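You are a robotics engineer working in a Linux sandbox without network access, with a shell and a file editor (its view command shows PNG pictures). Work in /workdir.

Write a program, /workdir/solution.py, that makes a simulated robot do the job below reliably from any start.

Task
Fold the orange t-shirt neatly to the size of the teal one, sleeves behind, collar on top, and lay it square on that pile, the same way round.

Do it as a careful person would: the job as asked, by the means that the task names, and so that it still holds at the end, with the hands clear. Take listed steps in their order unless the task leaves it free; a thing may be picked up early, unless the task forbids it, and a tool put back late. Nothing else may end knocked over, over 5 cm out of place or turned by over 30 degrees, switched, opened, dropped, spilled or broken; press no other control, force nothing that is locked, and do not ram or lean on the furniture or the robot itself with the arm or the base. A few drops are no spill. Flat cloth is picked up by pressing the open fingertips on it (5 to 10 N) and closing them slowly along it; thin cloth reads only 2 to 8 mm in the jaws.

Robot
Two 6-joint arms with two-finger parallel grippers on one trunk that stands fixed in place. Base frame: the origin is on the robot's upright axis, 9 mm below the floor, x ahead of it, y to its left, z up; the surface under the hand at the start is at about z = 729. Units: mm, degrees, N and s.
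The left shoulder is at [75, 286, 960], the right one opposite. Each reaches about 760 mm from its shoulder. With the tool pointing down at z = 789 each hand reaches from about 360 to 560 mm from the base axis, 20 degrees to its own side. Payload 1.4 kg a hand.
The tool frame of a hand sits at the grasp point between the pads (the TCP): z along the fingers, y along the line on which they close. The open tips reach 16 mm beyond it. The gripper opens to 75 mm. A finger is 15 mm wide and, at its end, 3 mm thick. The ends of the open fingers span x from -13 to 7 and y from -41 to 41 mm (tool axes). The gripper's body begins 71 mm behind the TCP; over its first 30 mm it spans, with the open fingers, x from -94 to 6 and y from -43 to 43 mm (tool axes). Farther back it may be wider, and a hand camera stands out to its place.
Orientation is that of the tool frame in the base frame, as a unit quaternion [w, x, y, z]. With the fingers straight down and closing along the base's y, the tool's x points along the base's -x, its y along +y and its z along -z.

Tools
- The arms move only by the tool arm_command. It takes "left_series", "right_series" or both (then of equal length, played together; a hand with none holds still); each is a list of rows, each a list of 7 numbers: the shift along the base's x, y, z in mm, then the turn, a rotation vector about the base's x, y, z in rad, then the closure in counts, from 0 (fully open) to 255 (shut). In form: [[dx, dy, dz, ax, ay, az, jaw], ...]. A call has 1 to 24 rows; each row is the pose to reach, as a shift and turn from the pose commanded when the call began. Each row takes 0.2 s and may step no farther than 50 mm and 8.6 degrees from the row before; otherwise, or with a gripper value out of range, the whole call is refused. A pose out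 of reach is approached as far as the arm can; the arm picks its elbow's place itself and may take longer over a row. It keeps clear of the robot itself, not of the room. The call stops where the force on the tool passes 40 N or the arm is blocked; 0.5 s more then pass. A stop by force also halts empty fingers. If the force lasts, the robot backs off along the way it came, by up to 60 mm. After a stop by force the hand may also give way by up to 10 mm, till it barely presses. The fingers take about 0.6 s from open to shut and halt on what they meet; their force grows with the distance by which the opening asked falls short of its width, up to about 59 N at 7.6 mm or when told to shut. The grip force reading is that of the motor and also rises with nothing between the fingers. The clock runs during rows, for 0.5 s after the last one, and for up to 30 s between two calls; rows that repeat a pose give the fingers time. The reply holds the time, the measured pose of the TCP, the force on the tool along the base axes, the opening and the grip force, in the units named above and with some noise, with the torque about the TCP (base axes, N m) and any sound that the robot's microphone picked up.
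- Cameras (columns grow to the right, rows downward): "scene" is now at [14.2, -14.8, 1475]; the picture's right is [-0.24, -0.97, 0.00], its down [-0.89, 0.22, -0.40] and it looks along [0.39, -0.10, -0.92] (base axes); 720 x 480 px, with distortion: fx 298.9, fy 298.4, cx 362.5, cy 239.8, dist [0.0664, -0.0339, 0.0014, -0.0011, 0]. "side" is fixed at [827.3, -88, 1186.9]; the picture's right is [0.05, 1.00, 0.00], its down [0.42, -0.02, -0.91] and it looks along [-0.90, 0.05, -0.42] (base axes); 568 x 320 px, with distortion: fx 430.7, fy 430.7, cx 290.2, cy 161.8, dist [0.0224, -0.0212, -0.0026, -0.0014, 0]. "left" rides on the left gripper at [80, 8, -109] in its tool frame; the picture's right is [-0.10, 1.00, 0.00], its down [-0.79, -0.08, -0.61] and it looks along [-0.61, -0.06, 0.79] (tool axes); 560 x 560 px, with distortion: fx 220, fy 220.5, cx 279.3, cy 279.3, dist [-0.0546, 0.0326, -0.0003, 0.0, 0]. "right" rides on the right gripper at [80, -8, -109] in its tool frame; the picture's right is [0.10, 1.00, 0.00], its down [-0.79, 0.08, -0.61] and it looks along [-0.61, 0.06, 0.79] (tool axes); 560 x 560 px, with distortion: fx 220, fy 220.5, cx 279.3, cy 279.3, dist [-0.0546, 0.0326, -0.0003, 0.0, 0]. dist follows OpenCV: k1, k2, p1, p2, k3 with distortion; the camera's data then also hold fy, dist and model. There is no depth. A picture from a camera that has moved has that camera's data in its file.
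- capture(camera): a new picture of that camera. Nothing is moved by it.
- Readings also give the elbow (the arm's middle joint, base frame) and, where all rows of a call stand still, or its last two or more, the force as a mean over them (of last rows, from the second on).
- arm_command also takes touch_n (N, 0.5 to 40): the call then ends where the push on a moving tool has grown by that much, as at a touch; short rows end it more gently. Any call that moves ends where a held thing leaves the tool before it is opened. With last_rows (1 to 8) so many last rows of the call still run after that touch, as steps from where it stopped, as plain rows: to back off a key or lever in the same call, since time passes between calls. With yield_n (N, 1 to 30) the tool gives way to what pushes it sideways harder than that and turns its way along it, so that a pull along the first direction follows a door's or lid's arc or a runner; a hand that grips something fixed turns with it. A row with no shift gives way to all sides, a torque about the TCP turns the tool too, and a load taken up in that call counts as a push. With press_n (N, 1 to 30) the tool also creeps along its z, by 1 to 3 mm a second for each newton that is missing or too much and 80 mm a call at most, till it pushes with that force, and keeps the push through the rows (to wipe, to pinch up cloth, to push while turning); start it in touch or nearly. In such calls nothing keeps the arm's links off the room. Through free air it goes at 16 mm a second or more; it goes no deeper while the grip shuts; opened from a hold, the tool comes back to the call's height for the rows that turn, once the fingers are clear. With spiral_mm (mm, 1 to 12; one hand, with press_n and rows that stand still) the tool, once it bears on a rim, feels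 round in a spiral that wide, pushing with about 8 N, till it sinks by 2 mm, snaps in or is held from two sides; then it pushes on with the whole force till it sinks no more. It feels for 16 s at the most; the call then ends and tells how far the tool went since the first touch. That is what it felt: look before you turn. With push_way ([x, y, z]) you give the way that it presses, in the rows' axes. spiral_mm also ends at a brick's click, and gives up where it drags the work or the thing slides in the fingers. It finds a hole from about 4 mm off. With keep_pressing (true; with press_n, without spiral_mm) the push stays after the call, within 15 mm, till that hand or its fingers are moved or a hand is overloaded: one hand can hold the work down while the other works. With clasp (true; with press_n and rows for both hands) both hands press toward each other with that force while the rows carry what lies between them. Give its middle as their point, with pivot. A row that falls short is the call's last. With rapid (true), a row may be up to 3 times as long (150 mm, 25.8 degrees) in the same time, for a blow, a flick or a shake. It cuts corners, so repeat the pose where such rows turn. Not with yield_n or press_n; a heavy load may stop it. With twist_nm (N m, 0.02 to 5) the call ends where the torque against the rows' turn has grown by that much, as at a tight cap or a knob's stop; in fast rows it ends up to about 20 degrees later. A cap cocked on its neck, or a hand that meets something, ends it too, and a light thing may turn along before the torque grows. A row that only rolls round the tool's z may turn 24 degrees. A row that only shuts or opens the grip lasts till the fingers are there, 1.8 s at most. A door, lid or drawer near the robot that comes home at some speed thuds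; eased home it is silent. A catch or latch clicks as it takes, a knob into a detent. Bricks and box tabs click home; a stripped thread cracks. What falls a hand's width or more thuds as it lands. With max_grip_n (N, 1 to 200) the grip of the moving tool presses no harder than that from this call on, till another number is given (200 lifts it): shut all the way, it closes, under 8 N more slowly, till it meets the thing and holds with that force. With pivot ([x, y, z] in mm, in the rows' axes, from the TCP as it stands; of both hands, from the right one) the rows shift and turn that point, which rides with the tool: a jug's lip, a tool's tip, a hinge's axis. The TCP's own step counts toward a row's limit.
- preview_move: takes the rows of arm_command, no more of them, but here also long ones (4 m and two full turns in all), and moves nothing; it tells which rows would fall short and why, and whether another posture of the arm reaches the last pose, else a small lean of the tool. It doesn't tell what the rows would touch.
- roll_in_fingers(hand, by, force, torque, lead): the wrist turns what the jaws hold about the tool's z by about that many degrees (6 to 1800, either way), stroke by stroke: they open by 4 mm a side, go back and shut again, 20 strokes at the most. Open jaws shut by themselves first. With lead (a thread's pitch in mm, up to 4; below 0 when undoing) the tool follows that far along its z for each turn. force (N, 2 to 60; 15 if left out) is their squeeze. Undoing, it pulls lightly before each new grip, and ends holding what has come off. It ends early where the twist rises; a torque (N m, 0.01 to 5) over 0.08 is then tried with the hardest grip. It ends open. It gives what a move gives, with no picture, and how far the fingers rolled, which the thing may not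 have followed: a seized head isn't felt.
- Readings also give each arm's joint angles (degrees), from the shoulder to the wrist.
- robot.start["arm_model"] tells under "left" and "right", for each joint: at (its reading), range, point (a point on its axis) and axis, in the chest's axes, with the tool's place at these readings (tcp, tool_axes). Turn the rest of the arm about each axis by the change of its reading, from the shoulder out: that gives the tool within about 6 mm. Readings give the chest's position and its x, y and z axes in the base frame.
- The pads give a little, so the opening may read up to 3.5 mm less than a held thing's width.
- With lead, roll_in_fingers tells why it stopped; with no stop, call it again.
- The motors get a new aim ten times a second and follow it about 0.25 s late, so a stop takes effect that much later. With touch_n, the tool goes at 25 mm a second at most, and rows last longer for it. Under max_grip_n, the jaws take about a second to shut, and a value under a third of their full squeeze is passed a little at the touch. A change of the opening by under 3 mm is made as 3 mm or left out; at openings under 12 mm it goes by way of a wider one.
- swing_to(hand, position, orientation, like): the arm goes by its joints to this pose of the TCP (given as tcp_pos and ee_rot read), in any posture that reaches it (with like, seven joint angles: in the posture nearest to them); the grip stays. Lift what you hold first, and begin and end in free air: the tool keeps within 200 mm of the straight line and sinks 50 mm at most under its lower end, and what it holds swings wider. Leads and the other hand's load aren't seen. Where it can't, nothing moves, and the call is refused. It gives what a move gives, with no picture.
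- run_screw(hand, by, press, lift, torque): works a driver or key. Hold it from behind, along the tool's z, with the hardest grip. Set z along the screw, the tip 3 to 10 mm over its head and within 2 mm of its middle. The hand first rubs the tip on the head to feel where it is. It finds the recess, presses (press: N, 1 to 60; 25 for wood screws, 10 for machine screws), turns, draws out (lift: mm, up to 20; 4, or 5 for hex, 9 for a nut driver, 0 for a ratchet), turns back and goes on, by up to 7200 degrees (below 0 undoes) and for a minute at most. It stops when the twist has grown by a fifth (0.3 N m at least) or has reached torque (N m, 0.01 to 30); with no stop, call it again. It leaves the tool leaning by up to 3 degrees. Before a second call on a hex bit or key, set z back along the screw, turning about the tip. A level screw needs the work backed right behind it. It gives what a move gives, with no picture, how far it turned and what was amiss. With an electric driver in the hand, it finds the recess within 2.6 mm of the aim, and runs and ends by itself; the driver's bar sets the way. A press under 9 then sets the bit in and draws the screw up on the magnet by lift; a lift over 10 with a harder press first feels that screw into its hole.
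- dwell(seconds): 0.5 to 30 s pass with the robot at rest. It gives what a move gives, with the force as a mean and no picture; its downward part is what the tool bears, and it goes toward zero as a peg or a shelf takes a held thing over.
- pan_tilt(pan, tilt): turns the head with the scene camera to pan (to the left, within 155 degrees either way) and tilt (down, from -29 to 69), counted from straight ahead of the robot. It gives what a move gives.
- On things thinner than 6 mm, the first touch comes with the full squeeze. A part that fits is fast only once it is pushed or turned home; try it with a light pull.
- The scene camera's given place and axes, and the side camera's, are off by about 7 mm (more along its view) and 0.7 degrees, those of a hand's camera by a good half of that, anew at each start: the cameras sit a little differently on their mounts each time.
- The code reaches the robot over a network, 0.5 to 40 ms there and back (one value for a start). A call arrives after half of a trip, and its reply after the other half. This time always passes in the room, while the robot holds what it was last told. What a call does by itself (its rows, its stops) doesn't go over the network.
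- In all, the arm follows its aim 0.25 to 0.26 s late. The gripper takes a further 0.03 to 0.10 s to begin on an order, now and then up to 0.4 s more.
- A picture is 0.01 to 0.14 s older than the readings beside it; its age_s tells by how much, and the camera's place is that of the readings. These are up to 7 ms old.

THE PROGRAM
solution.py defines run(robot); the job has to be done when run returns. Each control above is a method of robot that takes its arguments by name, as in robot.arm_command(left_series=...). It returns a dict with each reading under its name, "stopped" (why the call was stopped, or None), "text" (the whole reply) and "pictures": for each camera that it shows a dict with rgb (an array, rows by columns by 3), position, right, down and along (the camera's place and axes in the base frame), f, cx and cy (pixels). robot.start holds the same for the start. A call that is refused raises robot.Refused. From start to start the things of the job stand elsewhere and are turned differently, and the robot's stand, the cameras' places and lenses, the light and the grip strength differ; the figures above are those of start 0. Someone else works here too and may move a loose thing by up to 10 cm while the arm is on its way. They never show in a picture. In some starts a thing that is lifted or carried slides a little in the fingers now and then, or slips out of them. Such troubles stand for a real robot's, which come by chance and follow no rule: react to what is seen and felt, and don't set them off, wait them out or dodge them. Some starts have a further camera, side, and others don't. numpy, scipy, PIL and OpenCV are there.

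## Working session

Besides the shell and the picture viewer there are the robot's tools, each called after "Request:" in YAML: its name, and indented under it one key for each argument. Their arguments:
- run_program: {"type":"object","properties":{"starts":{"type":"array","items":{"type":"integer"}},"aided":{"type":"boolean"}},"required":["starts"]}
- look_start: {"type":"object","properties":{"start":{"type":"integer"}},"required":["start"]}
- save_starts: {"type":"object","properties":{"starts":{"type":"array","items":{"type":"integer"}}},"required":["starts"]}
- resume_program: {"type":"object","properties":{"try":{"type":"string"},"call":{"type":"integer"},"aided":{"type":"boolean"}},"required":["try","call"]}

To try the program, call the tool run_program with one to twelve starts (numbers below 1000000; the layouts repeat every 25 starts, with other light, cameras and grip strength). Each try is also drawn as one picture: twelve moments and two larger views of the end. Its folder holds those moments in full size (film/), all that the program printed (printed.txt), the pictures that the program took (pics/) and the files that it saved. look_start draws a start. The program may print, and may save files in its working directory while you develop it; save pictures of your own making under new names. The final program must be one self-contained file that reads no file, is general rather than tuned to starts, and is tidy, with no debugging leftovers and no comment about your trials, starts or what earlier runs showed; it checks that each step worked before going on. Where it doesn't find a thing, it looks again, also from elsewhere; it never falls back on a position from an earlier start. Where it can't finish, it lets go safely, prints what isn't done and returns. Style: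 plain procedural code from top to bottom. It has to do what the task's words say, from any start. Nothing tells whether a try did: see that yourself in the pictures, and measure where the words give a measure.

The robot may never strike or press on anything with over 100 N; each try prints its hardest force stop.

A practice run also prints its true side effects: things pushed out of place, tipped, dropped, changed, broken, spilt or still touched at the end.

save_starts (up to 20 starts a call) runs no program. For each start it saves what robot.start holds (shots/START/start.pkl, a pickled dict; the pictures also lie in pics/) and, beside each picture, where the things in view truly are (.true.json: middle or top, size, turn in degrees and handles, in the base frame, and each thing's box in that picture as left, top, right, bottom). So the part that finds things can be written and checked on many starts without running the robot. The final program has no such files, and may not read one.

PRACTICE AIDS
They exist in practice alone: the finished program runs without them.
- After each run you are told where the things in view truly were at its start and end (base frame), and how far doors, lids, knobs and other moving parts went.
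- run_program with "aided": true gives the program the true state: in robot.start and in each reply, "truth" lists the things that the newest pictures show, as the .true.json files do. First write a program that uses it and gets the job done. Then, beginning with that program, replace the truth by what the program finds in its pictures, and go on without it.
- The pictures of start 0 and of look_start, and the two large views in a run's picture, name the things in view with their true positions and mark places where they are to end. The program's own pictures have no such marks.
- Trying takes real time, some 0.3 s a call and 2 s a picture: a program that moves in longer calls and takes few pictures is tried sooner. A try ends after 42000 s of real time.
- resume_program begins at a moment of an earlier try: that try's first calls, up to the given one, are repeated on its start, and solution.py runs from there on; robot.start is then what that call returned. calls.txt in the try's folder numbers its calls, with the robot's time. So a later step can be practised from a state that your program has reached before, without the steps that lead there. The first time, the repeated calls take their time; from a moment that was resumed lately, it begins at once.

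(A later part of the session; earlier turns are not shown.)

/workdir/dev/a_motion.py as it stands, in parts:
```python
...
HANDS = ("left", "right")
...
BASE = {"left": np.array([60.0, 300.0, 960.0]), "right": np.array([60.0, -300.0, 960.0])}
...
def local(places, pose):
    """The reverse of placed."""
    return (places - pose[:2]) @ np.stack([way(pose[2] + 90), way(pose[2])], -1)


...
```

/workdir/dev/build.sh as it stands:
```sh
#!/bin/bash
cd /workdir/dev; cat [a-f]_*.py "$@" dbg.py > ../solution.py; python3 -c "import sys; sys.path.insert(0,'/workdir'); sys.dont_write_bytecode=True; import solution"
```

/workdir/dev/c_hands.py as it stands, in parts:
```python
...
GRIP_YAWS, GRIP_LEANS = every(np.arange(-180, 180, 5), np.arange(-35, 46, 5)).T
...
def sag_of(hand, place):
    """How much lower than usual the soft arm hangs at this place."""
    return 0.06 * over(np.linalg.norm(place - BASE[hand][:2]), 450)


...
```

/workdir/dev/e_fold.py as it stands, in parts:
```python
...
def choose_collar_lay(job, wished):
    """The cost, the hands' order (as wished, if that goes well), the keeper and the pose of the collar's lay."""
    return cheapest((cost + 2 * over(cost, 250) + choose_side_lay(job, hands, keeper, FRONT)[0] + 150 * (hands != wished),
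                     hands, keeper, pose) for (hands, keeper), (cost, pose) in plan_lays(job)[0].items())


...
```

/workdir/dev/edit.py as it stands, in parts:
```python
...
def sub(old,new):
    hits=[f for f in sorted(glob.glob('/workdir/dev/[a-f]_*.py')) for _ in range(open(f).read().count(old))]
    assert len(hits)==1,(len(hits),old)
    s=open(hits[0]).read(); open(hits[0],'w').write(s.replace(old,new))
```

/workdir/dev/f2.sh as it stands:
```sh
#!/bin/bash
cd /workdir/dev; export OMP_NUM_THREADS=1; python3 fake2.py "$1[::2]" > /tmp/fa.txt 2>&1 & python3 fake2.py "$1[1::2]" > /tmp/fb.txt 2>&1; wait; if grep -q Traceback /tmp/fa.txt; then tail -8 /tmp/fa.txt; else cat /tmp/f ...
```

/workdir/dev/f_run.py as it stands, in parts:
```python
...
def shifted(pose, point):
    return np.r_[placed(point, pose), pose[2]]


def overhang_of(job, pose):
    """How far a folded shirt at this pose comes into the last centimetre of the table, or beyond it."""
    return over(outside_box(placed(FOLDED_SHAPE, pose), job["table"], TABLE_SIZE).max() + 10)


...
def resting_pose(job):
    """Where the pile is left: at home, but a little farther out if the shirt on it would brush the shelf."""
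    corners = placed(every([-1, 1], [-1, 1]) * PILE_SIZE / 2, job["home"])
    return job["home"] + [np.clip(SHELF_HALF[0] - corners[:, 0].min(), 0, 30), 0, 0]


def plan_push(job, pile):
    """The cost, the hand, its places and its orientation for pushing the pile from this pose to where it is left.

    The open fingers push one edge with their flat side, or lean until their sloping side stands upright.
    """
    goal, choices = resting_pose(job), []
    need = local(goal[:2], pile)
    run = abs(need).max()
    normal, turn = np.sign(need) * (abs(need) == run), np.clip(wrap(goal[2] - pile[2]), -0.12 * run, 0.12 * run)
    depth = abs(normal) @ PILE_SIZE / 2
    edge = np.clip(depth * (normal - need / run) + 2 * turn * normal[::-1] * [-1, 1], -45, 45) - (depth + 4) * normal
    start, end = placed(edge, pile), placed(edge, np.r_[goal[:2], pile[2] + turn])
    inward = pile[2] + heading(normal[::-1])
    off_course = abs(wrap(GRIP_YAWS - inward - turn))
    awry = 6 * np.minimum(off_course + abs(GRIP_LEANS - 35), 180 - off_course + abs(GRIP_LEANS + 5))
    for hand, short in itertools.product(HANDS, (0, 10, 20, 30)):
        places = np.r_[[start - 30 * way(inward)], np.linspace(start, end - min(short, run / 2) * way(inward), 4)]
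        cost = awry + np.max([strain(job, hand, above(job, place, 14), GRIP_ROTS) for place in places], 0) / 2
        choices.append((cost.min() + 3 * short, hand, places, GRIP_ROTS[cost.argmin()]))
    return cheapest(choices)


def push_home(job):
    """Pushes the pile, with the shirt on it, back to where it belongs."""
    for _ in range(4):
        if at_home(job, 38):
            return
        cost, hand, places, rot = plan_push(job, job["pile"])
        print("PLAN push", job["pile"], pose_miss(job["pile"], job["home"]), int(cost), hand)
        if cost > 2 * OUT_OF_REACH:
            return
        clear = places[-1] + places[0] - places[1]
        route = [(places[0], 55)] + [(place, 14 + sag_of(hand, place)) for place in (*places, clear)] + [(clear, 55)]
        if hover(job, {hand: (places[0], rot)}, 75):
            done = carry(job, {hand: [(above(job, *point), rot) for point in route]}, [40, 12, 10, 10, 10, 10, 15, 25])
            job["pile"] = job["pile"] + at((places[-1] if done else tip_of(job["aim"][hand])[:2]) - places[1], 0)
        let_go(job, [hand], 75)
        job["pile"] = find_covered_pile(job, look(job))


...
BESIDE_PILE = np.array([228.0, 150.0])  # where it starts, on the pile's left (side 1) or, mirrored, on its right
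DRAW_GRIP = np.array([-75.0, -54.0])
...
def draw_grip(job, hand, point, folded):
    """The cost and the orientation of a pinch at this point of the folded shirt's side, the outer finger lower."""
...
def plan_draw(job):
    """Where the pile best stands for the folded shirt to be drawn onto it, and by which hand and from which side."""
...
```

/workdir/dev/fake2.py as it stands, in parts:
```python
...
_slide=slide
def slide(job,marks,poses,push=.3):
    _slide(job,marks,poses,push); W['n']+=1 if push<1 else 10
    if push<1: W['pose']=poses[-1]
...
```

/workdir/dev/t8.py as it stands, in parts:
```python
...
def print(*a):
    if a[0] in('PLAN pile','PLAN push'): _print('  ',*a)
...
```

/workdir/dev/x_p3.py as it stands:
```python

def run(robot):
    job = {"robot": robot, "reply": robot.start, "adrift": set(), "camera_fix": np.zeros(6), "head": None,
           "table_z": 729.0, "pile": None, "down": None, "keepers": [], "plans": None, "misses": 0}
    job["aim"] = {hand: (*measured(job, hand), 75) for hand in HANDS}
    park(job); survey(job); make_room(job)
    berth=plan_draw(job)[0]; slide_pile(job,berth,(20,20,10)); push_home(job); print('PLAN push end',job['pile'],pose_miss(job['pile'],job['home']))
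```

```bash
cd /workdir/dev && cat b_vision.py
```

```text
# ---------------------------------------------------------------- seeing
# Pictures are redrawn as plan views: GRID holds the place on the table of each of their cells.

CELL = 2.0
CORNER = np.array([-200.0, -1000.0])
GRID = CORNER + CELL * np.stack(np.meshgrid(np.arange(750), np.arange(1000)), -1)


def project(picture, points):
    """The pixels at which a camera sees these points."""
    d = np.asarray(points, float) - picture["position"]
    depth = np.maximum(d @ picture["along"], 1e-3)
    x, y = d @ picture["right"] / depth, d @ picture["down"] / depth
    k1, k2, p1, p2, k3 = picture.get("dist", np.zeros(5))
    r2 = x * x + y * y
    radial = 1 + k1 * r2 + k2 * r2 ** 2 + k3 * r2 ** 3
    u = x * radial + 2 * p1 * x * y + p2 * (r2 + 2 * x * x)
    v = y * radial + p1 * (r2 + 2 * y * y) + 2 * p2 * x * y
    pixels = np.stack([picture["f"] * u + picture["cx"], picture.get("fy", picture["f"]) * v + picture["cy"]], -1)
    pixels[r2 > 2.6] = -1000
    return pixels


def resample(picture, places, height):
    """The colours that the picture shows at a grid of places on a level plane."""
    pixels = project(picture, np.dstack([places, np.full(places.shape[:2], height)])).astype(np.float32)
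    return cv2.remap(picture["rgb"], pixels[..., 0], pixels[..., 1], cv2.INTER_LINEAR).astype(np.float32)


def corrected(picture, fix):
    """The picture with its camera shifted and turned by fix, given in the camera's own axes."""
    axes = np.stack([picture["right"], picture["down"], picture["along"]], -1)
    right, down, along = (axes @ Rotation.from_rotvec(fix[3:6], degrees=True).as_matrix()).T
    return dict(picture, position=picture["position"] + axes @ fix[:3], right=right, down=down, along=along)


def balanced(picture):
    """The picture without its colour cast, judged by the grey table ahead of the robot."""
    colours = resample(picture, every(np.arange(300, 800, 10), np.arange(-400, 400, 10))[None], 720)[0]
    grey = np.median(colours[np.ptp(colours, axis=1) < 0.3 * (colours.max(1) - 50)], 0)
    return dict(picture, rgb=(picture["rgb"] * (grey.mean() / grey)).astype(np.float32))


def look(job):
    return balanced(corrected(job["robot"].capture(camera="scene")["pictures"]["scene"], job["camera_fix"]))


def find_fingertip(picture, pos, rot, side):
    """Where one open fingertip should be, the pixel at which it shows, and how clearly it does."""
    tip = pos + rot @ [5, side * 39, 15]
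    end, root = project(picture, [tip, pos + rot @ [-12, side * 43, -25]])
    along = unit(end - root)
    back = -np.arange(1.0, 7.0)
    flank = 2 - back / 4
    probes = (np.outer(np.r_[back, back, back, 1.5, 2.5], along)
              + np.outer(np.r_[0 * back, flank, -flank, 0, 0], [-along[1], along[0]]))
    shifts = np.arange(-15, 15.1, 0.5)
    tries = end + np.stack(np.meshgrid(shifts, shifts), -1).reshape(-1, 2)
    light = np.log(picture["rgb"].max(-1).astype(np.float32) + 25)
    seen = ndimage.map_coordinates(light, (tries[:, None] + probes).T[::-1], order=1, mode="nearest")
    finger, one_side, other_side, beyond = np.split(seen, [6, 12, 18])
    score = (np.minimum(one_side, other_side) - finger).mean(0) + beyond.min(0) - finger[:2].mean(0)
    return tip, tries[score.argmax()], score.max()


def is_orange(rgb):
    red, green, blue = np.moveaxis(rgb, -1, 0)
    return (red - blue > np.minimum(0.2 * (red + blue + 20), 58)) & (red > np.minimum(1.03 * green, 220))


def is_teal(rgb):
    red, green, blue = np.moveaxis(rgb, -1, 0)
    return (green - red > 0.12 * (green + red + 20)) & (abs(green - blue) < 0.55 * (green - red)) & (green > 90)


def behind_shelf(picture, places, height):
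    """Which places the shelf hides from the scene camera, with a margin."""
    eye = picture["position"]
    share = (eye[2] - SHELF_MIDDLE[2] - SHELF_HALF[2]) / (eye[2] - height)
    return (abs(eye[:2] + share * (places - eye[:2]) - SHELF_MIDDLE[:2]) < SHELF_HALF[:2] + 14).all(-1)


def outlines(mask, least_area):
    """The outlines of the patches in a plan view, the largest first."""
    contours = cv2.findContours(mask.astype(np.uint8), cv2.RETR_EXTERNAL, cv2.CHAIN_APPROX_NONE)[0]
    return [CORNER + CELL * contour[:, 0] for contour in sorted(contours, key=cv2.contourArea, reverse=True)
            if cv2.contourArea(contour) * CELL ** 2 > least_area]


def largest_outline(mask, least_area):
    return next(iter(outlines(mask, least_area)), None)


def values_at(plan_view, places):
    return ndimage.map_coordinates(plan_view, ((places - CORNER) / CELL).T[::-1], order=1)


def distance_to(points, polygon):
    """How far each point is from the polygon's edge."""
    edges = np.roll(polygon, -1, 0) - polygon
    offsets = points[:, None] - polygon
    share = np.clip((offsets * edges).sum(-1) / ((edges ** 2).sum(-1) + 1e-9), 0, 1)
    return np.linalg.norm(offsets - share[..., None] * edges, axis=-1).min(1)


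def outside_box(places, pose, size):
    """How far places lie outside a rectangle about a pose; negative inside it."""
    beyond = abs(local(places, pose)) - np.asarray(size) / 2
    return np.linalg.norm(over(beyond), axis=-1) - over(-beyond.max(-1))


def mirrored(half):
    half = np.array(half, float)
    return np.vstack([half, half[::-1] * [-1, 1]])


TABLE_SIZE = (1275.0, 700.0)
PILE_HEIGHT = 42.0
PILE_SIZE = np.array([187.0, 227.0])
FOLDED_SHAPE = mirrored([(45, -111), (81, -106), (87, -40), (88, 76), (82, 86), (61, 93), (49, 103), (39, 96), (15, 92)])


def find_pile(job, picture):
    """The pose of the uncovered pile (its middle and the heading of its collar), or None."""
    height = job["table_z"] + PILE_HEIGHT - 8
    view = resample(picture, GRID, height)
    outline = largest_outline(is_teal(view), 5000)
    if outline is None:
        return None
    covered = cv2.dilate(cv2.erode(is_orange(view).astype(np.uint8), np.ones((5, 5))), np.ones((15, 15)))
    edge = outline[~behind_shelf(picture, outline, height) & (values_at(covered, outline) == 0)][::2]
    if len(edge) < 40:
        return None
    known = job["pile"]

    def misses(pose):
        change = [] if known is None else (pose - known) / [40, 40, 6]
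        return np.r_[distance_to(local(edge, pose), FOLDED_SHAPE), change]

    guesses = [np.r_[edge.mean(0) - shift * way(angle), angle if known is None else known[2]]
               for angle in range(0, 360, 30) for shift in (0, 60)]
    best = min((least_squares(misses, guess, loss="cauchy", f_scale=3, max_nfev=30) for guess in guesses),
               key=lambda fit: fit.cost)
    return np.r_[best.x[:2], wrap(best.x[2])] if np.percentile(best.fun, 75) < 8 else None


def find_covered_pile(job, picture):
    """The pose, near the known one, at which the pile takes in all the teal that shows and none of the bare table."""
    height = job["table_z"] + PILE_HEIGHT - 8
    view = resample(picture, GRID, height)
    teal = ndimage.binary_opening(is_teal(view), np.ones((2, 2))) & (outside_box(GRID, job["pile"], PILE_SIZE) < 100)
    filled = ndimage.binary_closing(teal | is_orange(view), iterations=7) | behind_shelf(picture, GRID, height)
    bare = CELL * ndimage.distance_transform_edt(~filled)
    shown = GRID[teal & ~ndimage.binary_erosion(teal)][::4]
    rim = np.linspace(FOLDED_SHAPE, np.roll(FOLDED_SHAPE, 1, 0), 4, endpoint=False).reshape(-1, 2)

    def misses(pose):
        points = local(shown, pose)
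        beyond = distance_to(points, FOLDED_SHAPE) * [depth_in(FOLDED_SHAPE, point) < 0 for point in points]
        return np.r_[beyond, values_at(bare, placed(rim, pose)) / 2, (pose - job["pile"]) / [5, 5, 1.5]]

    return least_squares(misses, job["pile"], loss="soft_l1", f_scale=3, max_nfev=40).x


def find_table(job, picture):
    """The pose of the table-sized rectangle that best covers the plain surface round the pile."""
    steps = 8.0 * np.arange(-170, 171)
    offsets = np.stack(np.meshgrid(steps, steps), -1)
    places = job["pile"][:2] + offsets
    view = resample(dict(picture, rgb=cv2.GaussianBlur(picture["rgb"], (0, 0), 1.5)), places, job["table_z"])
    seen = view.any(-1) & ~behind_shelf(picture, places, job["table_z"])
    light = np.log(view + 20)
    tint = light - light.mean(-1, keepdims=True)
    near_pile = seen & ~is_orange(view) & (abs(outside_box(places, job["pile"], PILE_SIZE) - 90) < 40)
    off_tint = np.linalg.norm(tint - np.median(tint[near_pile], 0), axis=-1)
    grain = ndimage.uniform_filter(np.hypot(*np.gradient(light.mean(-1))), 3)
    plain = np.exp(-(off_tint / 0.05) ** 2 - (grain / 0.03) ** 2)
    plain = np.where(seen, plain, 0.4).astype(np.float32)
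    best_score, best_pose = -1.0, None
    for angle in np.arange(-90, 90, 1.0):
        cells = ((placed(offsets, [0, 0, angle]) - steps[0]) / 8).astype(np.float32)
        score = cv2.blur(cv2.remap(plain, cells[..., 0], cells[..., 1], cv2.INTER_LINEAR),
                         [round(size / 8) for size in TABLE_SIZE], borderType=cv2.BORDER_CONSTANT)
        if score.max() > best_score:
            middle = placed(offsets.reshape(-1, 2)[score.argmax()], np.r_[job["pile"][:2], angle])
            best_score, best_pose = score.max(), np.r_[middle, angle]
    return best_pose


def find_shirt(job, picture, height=6.0):
    """The outline of the orange shirt, taken to lie this high over the table, or None."""
    on_table = outside_box(GRID, job["table"], TABLE_SIZE) < 15
    mask = is_orange(resample(picture, GRID, job["table_z"] + height)) & on_table
    return largest_outline(ndimage.binary_opening(mask, np.ones((2, 2))), 3000)


# The flat shirt: u to the left of its middle line, v up from the hem.
SHIRT_LENGTH, SHIRT_WIDTH = 428.0, 302.0
NECK_MARKS = mirrored([(6, -12), (18, -11), (29, -9), (39, -4), (47, 0), (54, -7), (62, -15), (76, -19), (92, -23),
                       (108, -27)])


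def find_neck(outline, expected, marks=NECK_MARKS):
    """The pose between the two points of the collar, near the expected one; their distance; and the misfit."""
    polygon = cv2.approxPolyDP(outline.astype(np.float32), 1.2, True)[:, 0]

    def misses(guess):
        widening, left_slope, right_slope = guess[3:]
        u, v = marks.T
        points = np.c_[u + widening * np.clip(u / 47, -1, 1), v + (left_slope * over(u, 60) + right_slope * over(-u, 60)) / 50]
        return np.r_[distance_to(placed(points, guess), polygon), guess[3:] / 3, (guess[2] - expected[2]) / 4,
                     np.full(4, local(guess[:2], expected)[0] / 16)]

    guesses = [np.r_[placed([u, edge_along(outline, expected, u, True) + 10], expected), expected[2], 0, 0, 0]
               for u in range(-45, 46, 15)]
    best = min((least_squares(misses, guess, loss="soft_l1", f_scale=3, max_nfev=30) for guess in guesses),
               key=lambda fit: fit.cost)
    return best.x[:3], 94 + 2 * best.x[3], best.cost


def collar_mark(picture, neck, height):
    """How clearly the deep seam of the front collar shows below the pose between the collar's points."""
    across, down = np.meshgrid(np.arange(-100.0, 101, 2), np.arange(0.0, 141, 2))
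    light = np.log(resample(picture, placed(np.dstack([across, -down]), neck), height).sum(-1) + 10)
    dark = cv2.GaussianBlur(light, (0, 0), 2.5) - cv2.GaussianBlur(light, (0, 0), 1)
    dark = np.tanh(dark / (3 * np.median(abs(dark[15:, 20:-20])) + 1e-4))
    marks = []
    for width, depth in itertools.product((19, 21, 23, 25), (18, 24, 30)):
        seam = np.zeros((19, 51), np.float32)
        cv2.ellipse(seam, (25, 18 - depth), (width, depth), 0, 0, 180, 1.0)
        marks.append(cv2.matchTemplate(dark, seam / seam.sum(), cv2.TM_CCORR)[10:26, 19:32].max())
    return max(marks)


def find_corners(outline):
    """The outline's outward corners and, for each, the direction that leads into the cloth."""
    ahead, behind = (unit(np.roll(outline, shift, 0) - outline) for shift in (14, -14))
    sharpness = ndimage.gaussian_filter1d((ahead * behind).sum(-1), 1.5, mode="wrap")
    inward = unit(ahead + behind)
    peaks = (sharpness > -0.72) & (sharpness == ndimage.maximum_filter1d(sharpness, 17, mode="wrap"))
    return [(outline[k], inward[k]) for k in np.flatnonzero(peaks)
            if depth_in(outline, outline[k] + 8 * inward[k]) > 0]


def depth_in(outline, place):
    return cv2.pointPolygonTest(outline.astype(np.float32), place.tolist(), True)


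def farthest(outline, headings):
    """The outline's farthest point in each of these directions."""
    return outline[np.argmax(outline @ way(headings).T, 0)]


def lower_corners(outline, down):
    """Both ends of the edge that lies farthest this way, or, if that is no whole edge, the farthest point alone."""
    ends = farthest(outline, [down - 35, down + 35])
    if np.linalg.norm(ends[0] - ends[1]) < 235 or min(bulge(outline, ends)) < -20:
        return farthest(outline, [down])
    return farthest(outline, heading(ends[0] - ends[1]) + np.array([45, 135]))


def bulge(outline, ends):
    """How far the outline stands out beyond the straight line between two of its points."""
    return [depth_in(outline, place) for place in np.linspace(*ends, 9)]


def edge_along(outline, pose, u, far):
    """Where the line at u of this frame meets the outline at its near or far end (as v)."""
    points = local(outline, pose)
    crossing = points[abs(points[:, 0] - u) < abs(points[:, 0] - u).min() + 3, 1]
    return crossing.max() if far else crossing.min()


def sides_at(outline, pose, levels):
    """The right and left edge (as u) of the outline at each level v of this frame."""
    u, v = local(outline, pose).T
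    bands = [u[abs(v - level) < abs(v - level).min() + 4] for level in levels]
    return np.array([(band.min(), band.max()) for band in bands])
```

```bash
cd /workdir/dev && cat > t12.py <<'E'
exec(open('S.py').read())
L=pickle.load(open('layouts.pkl','rb'))
for n in eval(sys.argv[1]):
    job=dict(L[n],home=L[n]['pile'],plans=None)
    home=resting_pose(job); b,h,s=plan_draw(job)
    print(n,'home',job['home'],'table',job['table'],'berth',local(b[:2],home),h,s)
    if len(sys.argv)>2:
      for shift in range(-200,241,40):
        berth=shifted(home,(0,shift)); pp=plan_push(job,berth) if shift else None
        row=[]
        for hand,side in itertools.product(HANDS,(1,-1)):
            start=shifted(berth,BESIDE_PILE*[side,1])
            row.append('%s%d:%d+%d'%(hand[0],side,draw_grip(dict(job,pile=berth),hand,DRAW_GRIP*[side,1],start)[0],8*overhang_of(job,start)))
        print('   ',shift,pp and (int(pp[0]),pp[1],pp[2][1].astype(int),pp[2][-1].astype(int),int(np.degrees(np.arccos(-pp[3][2,2])))),*row)
E
python3 t12.py "[16,19,20]" 1; python3 t8.py "[16,19,20,17]"
```

```text
16 home [678.3 -25.9  20.2] table [531.1 174.4  40. ] berth [   0. -200.] right 1
    -200 (1, 'right', array([ 380, -135]), array([568, -66]), 35) l1:108+0 l-1:21182+0 r1:58+0 r-1:37+0
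    -160 (1, 'right', array([ 417, -121]), array([568, -66]), 35) l1:126+0 l-1:23901+0 r1:100+0 r-1:73+0
    -120 (1, 'right', array([ 455, -107]), array([568, -66]), 35) l1:172+0 l-1:27010+0 r1:931+0 r-1:116+0
    -80 (1, 'right', array([492, -94]), array([568, -66]), 35) l1:268+0 l-1:30787+0 r1:10672+0 r-1:6051+0
    -40 (1, 'right', array([530, -80]), array([568, -66]), 35) l1:1092+0 l-1:35463+0 r1:17353+0 r-1:14082+0
    0 None l1:1536+0 l-1:40625+0 r1:23589+0 r-1:21242+0
    40 (2482, 'left', array([826,  28]), array([788,  14]), 35) l1:9418+108 l-1:46185+63 r1:30609+108 r-1:26428+63
    80 (2726, 'left', array([863,  42]), array([788,  14]), 34) l1:16829+409 l-1:52205+172 r1:38432+409 r-1:34211+172
    120 (2931, 'left', array([901,  56]), array([788,  14]), 34) l1:21179+710 l-1:58701+280 r1:46755+710 r-1:42535+280
    160 (3329, 'left', array([938,  69]), array([788,  14]), 34) l1:25967+1011 l-1:65590+389 r1:55581+1011 r-1:51432+389
    200 (3755, 'left', array([976,  83]), array([788,  14]), 34) l1:32962+1312 l-1:73026+497 r1:65337+1312 r-1:61488+497
    240 (4208, 'left', array([1013,   97]), array([788,  14]), 34) l1:41066+1613 l-1:83854+605 r1:76583+1613 r-1:72208+605
19 home [715.3 158.6  33.5] table [544.1 362.1  47. ] berth [  -0. -160.] left 1
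    -200 (20, 'left', array([450, -16]), array([617,  93]), 34) l1:72+0 l-1:14997+0 r1:10249+0 r-1:7848+0
    -160 (20, 'left', array([483,   5]), array([617,  93]), 34) l1:86+0 l-1:18624+0 r1:16984+0 r-1:15453+0
    -120 (20, 'left', array([517,  27]), array([617,  93]), 34) l1:96+0 l-1:22450+0 r1:23411+0 r-1:22415+0
    -80 (20, 'left', array([550,  49]), array([617,  93]), 34) l1:119+0 l-1:25503+0 r1:29773+0 r-1:27575+0
    -40 (20, 'left', array([583,  71]), array([617,  93]), 34) l1:170+0 l-1:29366+0 r1:37648+0 r-1:35455+0
    0 None l1:798+0 l-1:34350+0 r1:46023+0 r-1:43835+0
    40 (2209, 'left', array([846, 245]), array([813, 223]), 34) l1:6095+0 l-1:39862+47 r1:54919+0 r-1:52866+47
    80 (2457, 'left', array([880, 267]), array([813, 223]), 35) l1:13054+132 l-1:45828+122 r1:64937+132 r-1:63047+122
    120 (2653, 'left', array([913, 289]), array([813, 223]), 35) l1:19062+443 l-1:52275+197 r1:75724+443 r-1:73832+197
    160 (3050, 'left', array([946, 311]), array([813, 223]), 35) l1:23366+754 l-1:59116+271 r1:89351+754 r-1:87893+271
    200 (3474, 'left', array([980, 333]), array([813, 223]), 35) l1:29212+1065 l-1:66457+346 r1:98981+1065 r-1:97084+346
    240 (3925, 'left', array([1013,  355]), array([813, 223]), 35) l1:37204+1376 l-1:74381+523 r1:111452+1376 r-1:109553+523
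20 home [658.1  77.9  35. ] table [487.9 236.4  51. ] berth [  -0. -200.] right 1
    -200 (0, 'right', array([ 398, -104]), array([561,  10]), 34) l1:98+0 l-1:14360+0 r1:63+0 r-1:83+0
    -160 (0, 'right', array([430, -81]), array([561,  10]), 34) l1:103+0 l-1:16979+0 r1:105+0 r-1:161+0
    -120 (0, 'right', array([463, -58]), array([561,  10]), 34) l1:108+0 l-1:20002+0 r1:5344+0 r-1:8883+0
    -80 (0, 'right', array([496, -35]), array([561,  10]), 34) l1:121+0 l-1:22868+0 r1:12939+0 r-1:15460+0
    -40 (0, 'right', array([529, -12]), array([561,  10]), 34) l1:136+0 l-1:25737+0 r1:19997+0 r-1:22266+0
    0 None l1:181+0 l-1:29089+0 r1:25552+0 r-1:28487+0
    40 (1732, 'left', array([787, 168]), array([754, 145]), 45) l1:628+15 l-1:33390+0 r1:32971+15 r-1:36205+0
    80 (2020, 'left', array([819, 191]), array([754, 145]), 34) l1:1326+322 l-1:38236+0 r1:41192+322 r-1:44424+0
    120 (2085, 'left', array([852, 214]), array([754, 145]), 34) l1:6500+630 l-1:43576+28 r1:49914+630 r-1:53145+28
    160 (2375, 'left', array([885, 237]), array([754, 145]), 34) l1:13327+938 l-1:49292+116 r1:59694+938 r-1:62623+116
    200 (2734, 'left', array([918, 260]), array([754, 145]), 34) l1:18872+1245 l-1:55491+242 r1:70300+1245 r-1:73239+242
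    240 (3117, 'left', array([950, 283]), array([754, 145]), 35) l1:23072+1553 l-1:62147+549 r1:84202+1553 r-1:87187+549
16
   PLAN pile [678.3 -25.9  20.2] [490.6 -95.   20.2] 9 {'right': array([  0., -30.])}
   PLAN push [490.6 -95.   20.2] [   0. -200.    0.] 31 right
19
   PLAN pile [715.3 158.6  33.5] [581.9  70.4  33.5] 24 {'left': array([ -0., -30.])}
   PLAN push [581.9  70.4  33.5] [  -0. -160.    0.] 57 left
20
   PLAN pile [658.1  77.9  35. ] [658.1 357.9  35. ] 24 {'left': array([24.6, 17.2])}
   PLAN pile [658.1 357.9  35. ] [494.3 -36.9  35. ] 11 {'left': array([-16.1, -25.3])}
   PLAN push [494.3 -36.9  35. ] [  -0. -200.    0.] 30 right
17
   PLAN pile [ 313.4 -202.4  -69.7] [ 341.1 -277.5  -69.7] 0 {'right': array([ 0., 30.])}
   PLAN push [ 341.1 -277.5  -69.7] [ 0. 80.  0.] 1 right
```

View /workdir/tmp/m.png

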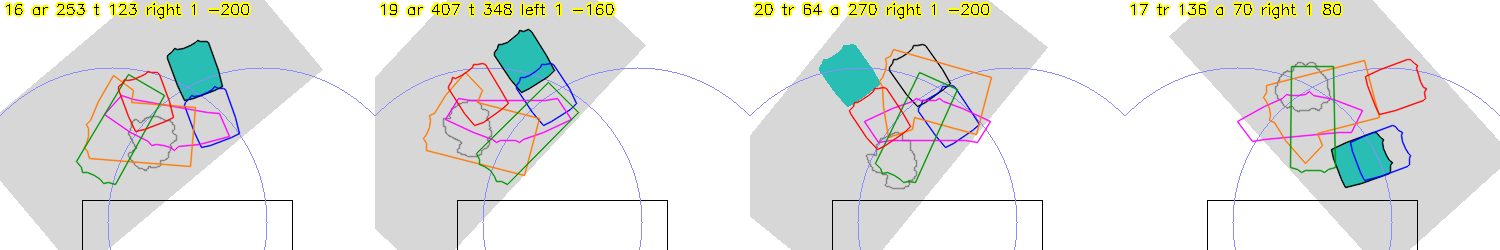

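```bash
cd /workdir/dev && cat edit.py && python3 - <<'E'
from edit import *
sub('f_run.py',"np.minimum(off_course + abs(GRIP_LEANS - 35), 180 - off_course + abs(GRIP_LEANS + 5))","np.minimum(off_course + abs(GRIP_LEANS - 45), 180 - off_course + abs(GRIP_LEANS + 15) / 2)")
sub('f_run.py',"(place, 14 + sag_of(hand, place))","(place, 12 + sag_of(hand, place) / 2)")
sub('fake2.py',"""def slide(job,marks,poses,push=.3):
    _slide(job,marks,poses,push)""","""def slide(job,marks,poses,height=8,push=.3):
    _slide(job,marks,poses,height,push)""")
E
python3 t12.py "[16,19,20,1,8,9,13,24,17]"; ./build.sh x_res.py x_p3.py
```

```text
import re,glob
def replace_def(name,new):
    """replace a top-level function in whichever part holds it"""
    for f in sorted(glob.glob('/workdir/dev/[a-f]_*.py')):
        s=open(f).read(); m=re.search(r'^def %s\(.*?(?=^\S|\Z)'%name,s,re.S|re.M)
        if m:
            new=new.strip('\n'); tail='\n\n\n' if m.end()<len(s) else '\n'
            open(f,'w').write(s[:m.start()]+(new+tail if new else '')+s[m.end():]); return
    raise KeyError(name)
def sub(old,new):
    hits=[f for f in sorted(glob.glob('/workdir/dev/[a-f]_*.py')) for _ in range(open(f).read().count(old))]
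    assert len(hits)==1,(len(hits),old)
    s=open(hits[0]).read(); open(hits[0],'w').write(s.replace(old,new))
16 home [678.3 -25.9  20.2] table [531.1 174.4  40. ] berth [   0. -200.] right 1
19 home [715.3 158.6  33.5] table [544.1 362.1  47. ] berth [  -0. -160.] left 1
20 home [658.1  77.9  35. ] table [487.9 236.4  51. ] berth [  -0. -200.] right 1
1 home [ 264.2 -281.2  -29.6] table [487.8 -81.4 -39. ] berth [ 0. 80.] right 1
8 home [ 154.4 -404.1  -29.4] table [ 423.7 -210.8  -46. ] berth [  0. 160.] right 1
9 home [ 259.9 -184.1  -45.3] table [580.4 -82.1 -47. ] berth [  0. 120.] right 1
13 home [ 216.  -332.7  -12.4] table [ 487.6 -129.1  -45. ] berth [  0. 120.] right 1
24 home [ 261.9 -381.1  -35.3] table [ 442.3 -199.3  -43. ] berth [ 0. 80.] right 1
17 home [ 313.4 -202.4  -69.7] table [ 567.3 -113.8  -48. ] berth [ 0. 80.] right 1Traceback (most recent call last):
  File "<stdin>", line 2, in <module>
TypeError: sub() takes 2 positional arguments but 3 were given
```

Request:
run_program:
  starts: [376,383,388,391,392,394,395,366,369,370]
  aided: true

```text
start 376: the program ran to its end; ended at 66 s after 49 calls; force stops 0; side effects: none; picture: runs/066_start376/film.png
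truly, at the start (base frame, mm): orange t-shirt middle [417.0, 59.0, 755.0], its own corners (two of the hem, then the upper outer ends) [[392.0, 86.0, 727.0], [403.0, 39.0, 727.0], [379.0, -24.0, 726.0], [488.0, 123.0, 726.0]], the middle of its top edge [470.0, 20.0, 727.0], 21% lying open; folded teal t-shirt middle [266.0, -283.0, 756.0], turned -121.0 degrees; folded blue t-shirt middle [271.0, -276.0, 735.0], turned -123.0 degrees
truly, at the end (base frame, mm): orange t-shirt middle [417.0, 59.0, 755.0], its own corners (two of the hem, then the upper outer ends) [[392.0, 86.0, 727.0], [403.0, 39.0, 727.0], [379.0, -24.0, 726.0], [488.0, 123.0, 726.0]], the middle of its top edge [470.0, 20.0, 727.0], 21% lying open; folded teal t-shirt middle [300.0, -281.0, 756.0], turned -121.0 degrees; folded blue t-shirt middle [310.0, -277.0, 735.0], turned -121.0 degrees

start 383: the program ran to its end; ended at 66 s after 47 calls; force stops 0; side effects: none; picture: runs/066_start383/film.png
truly, at the start (base frame, mm): orange t-shirt middle [364.0, -25.0, 749.0], its own corners (two of the hem, then the upper outer ends) [[332.0, -7.0, 720.0], [356.0, -48.0, 720.0], [352.0, -115.0, 720.0], [413.0, 57.0, 720.0]], the middle of its top edge [426.0, -46.0, 720.0], 20% lying open; folded teal t-shirt middle [150.0, -403.0, 750.0], turned -121.0 degrees; folded blue t-shirt middle [155.0, -396.0, 729.0], turned -123.0 degrees
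truly, at the end (base frame, mm): orange t-shirt middle [364.0, -25.0, 749.0], its own corners (two of the hem, then the upper outer ends) [[332.0, -7.0, 720.0], [356.0, -48.0, 720.0], [352.0, -115.0, 720.0], [413.0, 57.0, 720.0]], the middle of its top edge [426.0, -46.0, 720.0], 20% lying open; folded teal t-shirt middle [184.0, -408.0, 750.0], turned -120.0 degrees; folded blue t-shirt middle [194.0, -403.0, 729.0], turned -121.0 degrees

start 388: the program ran to its end; ended at 74 s after 53 calls; force stops 0; side effects: none; picture: runs/066_start388/film.png
truly, at the start (base frame, mm): orange t-shirt middle [502.0, 3.0, 759.0], its own corners (two of the hem, then the upper outer ends) [[478.0, 32.0, 730.0], [486.0, -15.0, 730.0], [458.0, -77.0, 730.0], [576.0, 63.0, 730.0]], the middle of its top edge [552.0, -39.0, 730.0], 21% lying open; folded teal t-shirt middle [207.0, -337.0, 760.0], turned -104.0 degrees; folded blue t-shirt middle [203.0, -335.0, 738.0], turned -106.0 degrees
truly, at the end (base frame, mm): orange t-shirt middle [502.0, 3.0, 759.0], its own corners (two of the hem, then the upper outer ends) [[478.0, 32.0, 730.0], [486.0, -15.0, 730.0], [458.0, -77.0, 730.0], [576.0, 63.0, 730.0]], the middle of its top edge [552.0, -39.0, 730.0], 21% lying open; folded teal t-shirt middle [237.0, -347.0, 760.0], turned -91.0 degrees; folded blue t-shirt middle [240.0, -345.0, 738.0], turned -94.0 degrees

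start 391: the program ran to its end; ended at 74 s after 51 calls; force stops 0; side effects: none; picture: runs/066_start391/film.png
truly, at the start (base frame, mm): orange t-shirt middle [381.0, 139.0, 746.0], its own corners (two of the hem, then the upper outer ends) [[349.0, 122.0, 718.0], [396.0, 119.0, 718.0], [451.0, 79.0, 717.0], [338.0, 224.0, 717.0]], the middle of its top edge [433.0, 179.0, 718.0], 21% lying open
truly, at the end (base frame, mm): orange t-shirt middle [381.0, 139.0, 746.0], its own corners (two of the hem, then the upper outer ends) [[349.0, 122.0, 718.0], [396.0, 119.0, 718.0], [451.0, 79.0, 717.0], [338.0, 224.0, 717.0]], the middle of its top edge [433.0, 179.0, 718.0], 21% lying open

start 392: the program ran to its end; ended at 68 s after 50 calls; force stops 0; side effects: none; picture: runs/066_start392/film.png
truly, at the start (base frame, mm): orange t-shirt middle [589.0, 38.0, 755.0], its own corners (two of the hem, then the upper outer ends) [[559.0, 58.0, 726.0], [580.0, 16.0, 726.0], [571.0, -51.0, 726.0], [643.0, 117.0, 726.0]], the middle of its top edge [649.0, 13.0, 726.0], 21% lying open; folded teal t-shirt middle [313.0, -201.0, 756.0], turned -160.0 degrees; folded blue t-shirt middle [318.0, -193.0, 735.0], turned -163.0 degrees
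truly, at the end (base frame, mm): orange t-shirt middle [589.0, 38.0, 755.0], its own corners (two of the hem, then the upper outer ends) [[559.0, 58.0, 726.0], [580.0, 16.0, 726.0], [571.0, -51.0, 726.0], [643.0, 117.0, 726.0]], the middle of its top edge [649.0, 13.0, 726.0], 21% lying open; folded teal t-shirt middle [315.0, -205.0, 756.0], turned -159.0 degrees; folded blue t-shirt middle [320.0, -204.0, 735.0], turned -160.0 degrees

start 394: the program ran to its end; ended at 92 s after 52 calls; force stops 0; side effects: guest pile was pushed out of place; picture: runs/066_start394/film.png
truly, at the start (base frame, mm): orange t-shirt middle [437.0, 367.0, 744.0], its own corners (two of the hem, then the upper outer ends) [[419.0, 335.0, 715.0], [460.0, 359.0, 715.0], [527.0, 356.0, 715.0], [354.0, 415.0, 715.0]], the middle of its top edge [458.0, 429.0, 715.0], 21% lying open
truly, at the end (base frame, mm): orange t-shirt middle [437.0, 367.0, 744.0], its own corners (two of the hem, then the upper outer ends) [[419.0, 335.0, 715.0], [460.0, 359.0, 715.0], [527.0, 356.0, 715.0], [354.0, 415.0, 715.0]], the middle of its top edge [458.0, 429.0, 715.0], 21% lying open

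start 395: the program ran to its end; ended at 167 s after 82 calls; force stops 0; side effects: guest pile was pushed out of place; guest pile was pushed out of place; picture: runs/066_start395/film.png
truly, at the start (base frame, mm): orange t-shirt middle [311.0, 167.0, 756.0], its own corners (two of the hem, then the upper outer ends) [[299.0, 132.0, 727.0], [335.0, 162.0, 727.0], [403.0, 169.0, 727.0], [222.0, 201.0, 727.0]], the middle of its top edge [322.0, 231.0, 727.0], 21% lying open; folded teal t-shirt middle [661.0, 78.0, 757.0], turned -55.0 degrees; folded blue t-shirt middle [657.0, 78.0, 736.0], turned -58.0 degrees
truly, at the end (base frame, mm): orange t-shirt middle [311.0, 167.0, 756.0], its own corners (two of the hem, then the upper outer ends) [[299.0, 132.0, 727.0], [335.0, 162.0, 727.0], [403.0, 169.0, 727.0], [222.0, 201.0, 727.0]], the middle of its top edge [322.0, 231.0, 727.0], 21% lying open

start 366: the program ran to its end; ended at 75 s after 52 calls; force stops 0; side effects: none; picture: runs/066_start366/film.png
truly, at the start (base frame, mm): orange t-shirt middle [381.0, 139.0, 741.0], its own corners (two of the hem, then the upper outer ends) [[349.0, 122.0, 713.0], [396.0, 119.0, 713.0], [451.0, 79.0, 712.0], [338.0, 224.0, 712.0]], the middle of its top edge [433.0, 179.0, 713.0], 21% lying open
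truly, at the end (base frame, mm): orange t-shirt middle [381.0, 139.0, 741.0], its own corners (two of the hem, then the upper outer ends) [[349.0, 122.0, 713.0], [396.0, 119.0, 713.0], [451.0, 79.0, 712.0], [338.0, 224.0, 712.0]], the middle of its top edge [433.0, 179.0, 713.0], 21% lying open

start 369: the program ran to its end; ended at 105 s after 56 calls; force stops 0; side effects: guest pile was pushed out of place; picture: runs/066_start369/film.png
truly, at the start (base frame, mm): orange t-shirt middle [437.0, 367.0, 754.0], its own corners (two of the hem, then the upper outer ends) [[419.0, 335.0, 725.0], [460.0, 359.0, 725.0], [527.0, 356.0, 725.0], [354.0, 415.0, 725.0]], the middle of its top edge [458.0, 429.0, 725.0], 21% lying open
truly, at the end (base frame, mm): orange t-shirt middle [437.0, 367.0, 754.0], its own corners (two of the hem, then the upper outer ends) [[419.0, 335.0, 725.0], [460.0, 359.0, 725.0], [527.0, 356.0, 725.0], [354.0, 415.0, 725.0]], the middle of its top edge [458.0, 429.0, 725.0], 21% lying open

start 370: the program ran to its end; ended at 126 s after 63 calls; force stops 0; side effects: none; picture: runs/066_start370/film.png
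truly, at the start (base frame, mm): orange t-shirt middle [311.0, 167.0, 747.0], its own corners (two of the hem, then the upper outer ends) [[299.0, 132.0, 718.0], [335.0, 162.0, 718.0], [403.0, 169.0, 718.0], [222.0, 201.0, 718.0]], the middle of its top edge [322.0, 231.0, 718.0], 21% lying open; folded teal t-shirt middle [661.0, 78.0, 748.0], turned -55.0 degrees; folded blue t-shirt middle [657.0, 78.0, 727.0], turned -58.0 degrees
truly, at the end (base frame, mm): orange t-shirt middle [311.0, 167.0, 747.0], its own corners (two of the hem, then the upper outer ends) [[299.0, 132.0, 718.0], [335.0, 162.0, 718.0], [403.0, 169.0, 718.0], [222.0, 201.0, 718.0]], the middle of its top edge [322.0, 231.0, 718.0], 21% lying open
```

```bash
cd /workdir/dev && python3 pm.py 066 | grep -v "^37[6]\|^38\|^392"; python3 - <<'E'
from edit import *
sub("np.minimum(off_course + abs(GRIP_LEANS - 35), 180 - off_course + abs(GRIP_LEANS + 5))","np.minimum(off_course + abs(GRIP_LEANS - 45), 180 - off_course + abs(GRIP_LEANS + 15) / 2)")
sub("(place, 14 + sag_of(hand, place))","(place, 12 + sag_of(hand, place) / 2)")
s=open('fake2.py').read().replace("""def slide(job,marks,poses,push=.3):
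    _slide(job,marks,poses,push)""","""def slide(job,marks,poses,height=8,push=.3):
    _slide(job,marks,poses,height,push)"""); open('fake2.py','w').write(s)
E
./build.sh x_res.py x_p3.py; cat pm.py; grep -h "PLAN p\|PILE MOVED" ../runs/066_start395/log.txt | cut -c1-150
```

```text
366 | pile 0,-160,0 c12 e-2,-1,0 s1 | push 3,161,0 c30 e-6,-6,0 s5 => teal 9/1 blue 13/2
369 | pile 0,-200,0 c20 e21,51,0 s0 | pile -21,-51,0 c4 e-4,6,0 s1 | push 5,194,0 c57 e-17,-29,1 s132 => teal 23/-2 blue 146/-2
370 | pile 262,184,0 c23 e-76,-23,-2 s0 | pile 77,20,2 c19 e-42,7,-13 s4 | pile -284,-253,13 c20 e5,20,1 s2 | push -7,100,-1 c1 e5,-10,4 s34 => teal 9/3 blue 43/3
391 | pile 0,-160,0 c12 e-3,1,-3 s2 | push 11,159,3 c30 e2,-9,-1 s13 => teal 8/0 blue 22/2
394 | pile 0,-160,0 c22 e8,-1,7 s2 | push -29,158,-7 c39 e11,-12,6 s46 => teal 16/6 blue 58/6
395 | pile 102,123,0 c36 e-59,-69,-2 s64 | pile 61,67,2 c35 e-40,-8,-9 s126 | pile -112,-301,9 c20 e34,55,2 s129 | pile -32,-56,-2 c2 e-8,2,-5 s119 | push 23,197,5 c32 #63 !! stopped in row 1 (right hand): the arm was blocked (hand on somethi e6,-184,1 s131 | push -9,183,-1 c32 #70 !! stopped in row 24 (right hand): the arm was blocked (hand on someth e33,-191,-10 s131 | push 0,194,10 c32 e-26,-23,5 s248 => teal 37/5 blue 272/-10
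"""pm.py RUN: pile moves"""
exec(open('S.py').read())
I=lambda v:','.join('%d'%round(x) for x in v)
for j in runs(sys.argv[1]):
    L=open(j['dir']+'/log.txt').read().split('\n'); S={}; out=[]; goal=None
    for l in L:
        if l.startswith('PILE MOVED'):
            v=nums(l); k=l.split()[3]; S.setdefault(k+'0',np.r_[v[:2],v[6]+90]); S[k]=np.r_[v[3:5],v[7]+90]
        if l.startswith(('PLAN pile','PLAN push','PLAN top')):
            v=nums(l)
            if goal is not None: out.append('e'+I(pose_miss(v[:3],goal))+(' s%d'%np.linalg.norm((pose_miss(S['teal'],S['blue'])-pose_miss(S['teal0'],S['blue0']))[:2]) if len(S)==4 else ''))
            goal=v[3:6] if 'pile' in l else resting_pose({'home':j['pile']}) if 'push' in l else None
            if 'top' not in l and 'end' not in l: out.append('| %s %s c%d'%(l[5:9],I(pose_miss(goal,v[:3])),v[6]))
        if '!!' in l or 'Error' in l: out.append(l[:4]+l[l.find('!!'):][:70])
    print(j['n'],*out,'=>',*['%s %.0f/%.0f'%(k,np.linalg.norm((S[k]-S[k+'0'])[:2]),(S[k]-S[k+'0'])[2]) for k in('teal','blue') if k in S])
PLAN pile [653.41  77.45  35.38] [694.82 232.    35.38] 36 {'left': array([19.13, 23.11])}
PILE MOVED folded teal t-shirt [661.0, 78.0, 757.0] [682.0, 145.0, 762.0] -55.0 -51.0
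PILE MOVED folded blue t-shirt [657.0, 78.0, 736.0] [668.0, 80.0, 736.0] -58.0 -62.0
PILE MOVED folded teal t-shirt [682.0, 145.0, 762.0] [681.0, 144.0, 757.0] -51.0 -57.0
PLAN pile [672.82 143.84  33.66] [694.82 232.    35.38] 35 {'left': array([20.2 , 22.18])}
PILE MOVED folded teal t-shirt [681.0, 144.0, 757.0] [698.0, 143.0, 757.0] -57.0 -60.0
PILE MOVED folded teal t-shirt [698.0, 143.0, 757.0] [721.0, 196.0, 753.0] -60.0 -64.0
PLAN pile [711.32 194.93  26.19] [490.46 -38.45  35.43] 20 {'left': array([-10.45, -28.12])}
PILE MOVED folded blue t-shirt [669.0, 77.0, 736.0] [622.0, 26.0, 737.0] -72.0 -68.0
PILE MOVED folded teal t-shirt [721.0, 196.0, 753.0] [666.0, 148.0, 754.0] -64.0 -62.0
PILE MOVED folded blue t-shirt [622.0, 26.0, 737.0] [496.0, -105.0, 736.0] -68.0 -61.0
PILE MOVED folded teal t-shirt [666.0, 148.0, 754.0] [522.0, 22.0, 753.0] -62.0 -55.0
PLAN pile [515.7   21.31  37.49] [490.46 -38.45  35.43] 2 {'right': array([-14.83, -26.08])}
PILE MOVED folded teal t-shirt [522.0, 22.0, 753.0] [503.0, -42.0, 753.0] -55.0 -62.0
PILE MOVED folded blue t-shirt [496.0, -105.0, 736.0] [477.0, -159.0, 709.0] -61.0 -63.0
PLAN push [496.54 -43.56  30.88] [  -7.68 -198.01   -4.55] 32 right
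PILE MOVED folded blue t-shirt [477.0, -159.0, 709.0] [495.0, -153.0, 711.0] -63.0 -55.0
PILE MOVED folded teal t-shirt [503.0, -42.0, 753.0] [504.0, -23.0, 755.0] -62.0 -57.0
PILE MOVED folded teal t-shirt [504.0, -23.0, 755.0] [505.0, -24.0, 752.0] -57.0 -57.0
PILE MOVED folded teal t-shirt [505.0, -24.0, 752.0] [508.0, -22.0, 752.0] -57.0 -57.0
PLAN push [500.17 -23.7   36.33] [   6.39 -183.54    0.9 ] 32 right
PILE MOVED folded blue t-shirt [493.0, -153.0, 711.0] [488.0, -138.0, 709.0] -56.0 -40.0
PILE MOVED folded teal t-shirt [508.0, -22.0, 752.0] [487.0, -5.0, 752.0] -57.0 -66.0
PLAN push [478.65  -6.36  25.76] [  33.   -191.02   -9.67] 32 right
PILE MOVED folded teal t-shirt [488.0, -5.0, 752.0] [618.0, 23.0, 748.0] -66.0 -53.0
PILE MOVED folded blue t-shirt [489.0, -138.0, 709.0] [539.0, -161.0, 736.0] -40.0 -66.0
PILE MOVED folded blue t-shirt [539.0, -161.0, 736.0] [542.0, -168.0, 735.0] -66.0 -68.0
PILE MOVED folded teal t-shirt [618.0, 23.0, 748.0] [675.0, 44.0, 736.0] -53.0 -50.0
PLAN push end [649.53  43.04  40.18] [-25.81 -23.15   4.75]
```

```bash
cd /workdir/dev && cat > t13.py <<'E'
exec(open('S.py').read())
L=pickle.load(open('layouts.pkl','rb'))
for n in range(25):
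    job=dict(L[n],home=L[n]['pile'],plans=None)
    print(n,int(choose_collar_lay(job,HANDS)[0]),int(choose_collar_lay(dict(job,plans=None,pile=np.array([2000.,0,0])),HANDS)[0]),int(min(np.linalg.norm(job['pile'][:2]-BASE[h][:2]) for h in HANDS)),end=' | ')
E
python3 t13.py; cat t8.py
```

```text
0 43 43 372 | 1 43 43 205 | 2 111 43 311 | 3 43 43 370 | 4 43 43 485 | 5 43 43 381 | 6 186 47 311 | 7 46 43 362 | 8 43 43 140 | 9 70 47 231 | 10 136 97 317 | 11 163 61 253 | 12 860 43 468 | 13 43 43 159 | 14 43 43 488 | 15 43 43 551 | 16 533 47 676 | 17 206 47 271 | 18 54 43 391 | 19 1219 506 670 | 20 892 61 637 | 21 194 43 418 | 22 43 43 449 | 23 46 46 433 | 24 43 43 217 | exec(open('kin.py').read())
L=pickle.load(open('layouts.pkl','rb'))
top=[(0,-12),(29,-9),(47,0),(62,-15)]; FULL=top+[(140,-40),(252,-93),(198,-177),(150,-172),(151,-428)]; NARROW=top+[(90,-23),(84,-428)]
def shape(a,b): return np.vstack([a,np.array(b)[::-1]*[-1,1]])
ims=[]; see_shirt=lambda job,h=0:(L[n].get('heap',np.array([[900,900.]])),None); see_pile=lambda job:(job['pile'],None); look=lambda j:0; find_covered_pile=lambda j,p:j['pile']
def print(*a):
    if a[0] in('PLAN pile','PLAN push'): _print('  ',*a)
for n in eval(sys.argv[1]):
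    _print(n); job=mkjob(L[n]); make_room(job); a,b=plan_lays(job); tot,hands,keeper,pose=choose_collar_lay(job,HANDS)
    c,order,p,_=choose_side_lay(job,hands,keeper,FRONT); side=1 if order[0]==keeper else -1; neck=np.r_[placed([-side*230,90],p),p[2]-side*95]
    goal=plan_half_fold(job,neck)[0]; berth,h,s=plan_draw(job)
    ims.append(draw_layout(job,'%d %s%s %.0f %s %.0f %s %d %.0f'%(n,'ta'[hands!=HANDS],keeper[0],a[hands,keeper][0],'ta'[order!=HANDS],c,h,s,local(berth[:2],job['home'])[1]),[(see_shirt(job)[0],(120,120,120)),(placed(FOLDED_SHAPE,job['home']),(0,0,0)),(placed(FOLDED_SHAPE,berth),(0,0,255)),(placed(shape(FULL[:8],FULL[:8]),pose),(255,0,255)),(placed(shape(*[FULL,NARROW][::side]),neck),(255,120,0)),(placed(shape(NARROW,NARROW),goal),(0,150,0)),(placed(FOLDED_SHAPE,shifted(berth,BESIDE_PILE*[s,1])),(255,0,0))],4))
    slide_pile(job,berth,(25,25,10)); push_home(job)
save('m.png',montage(ims,4))
```

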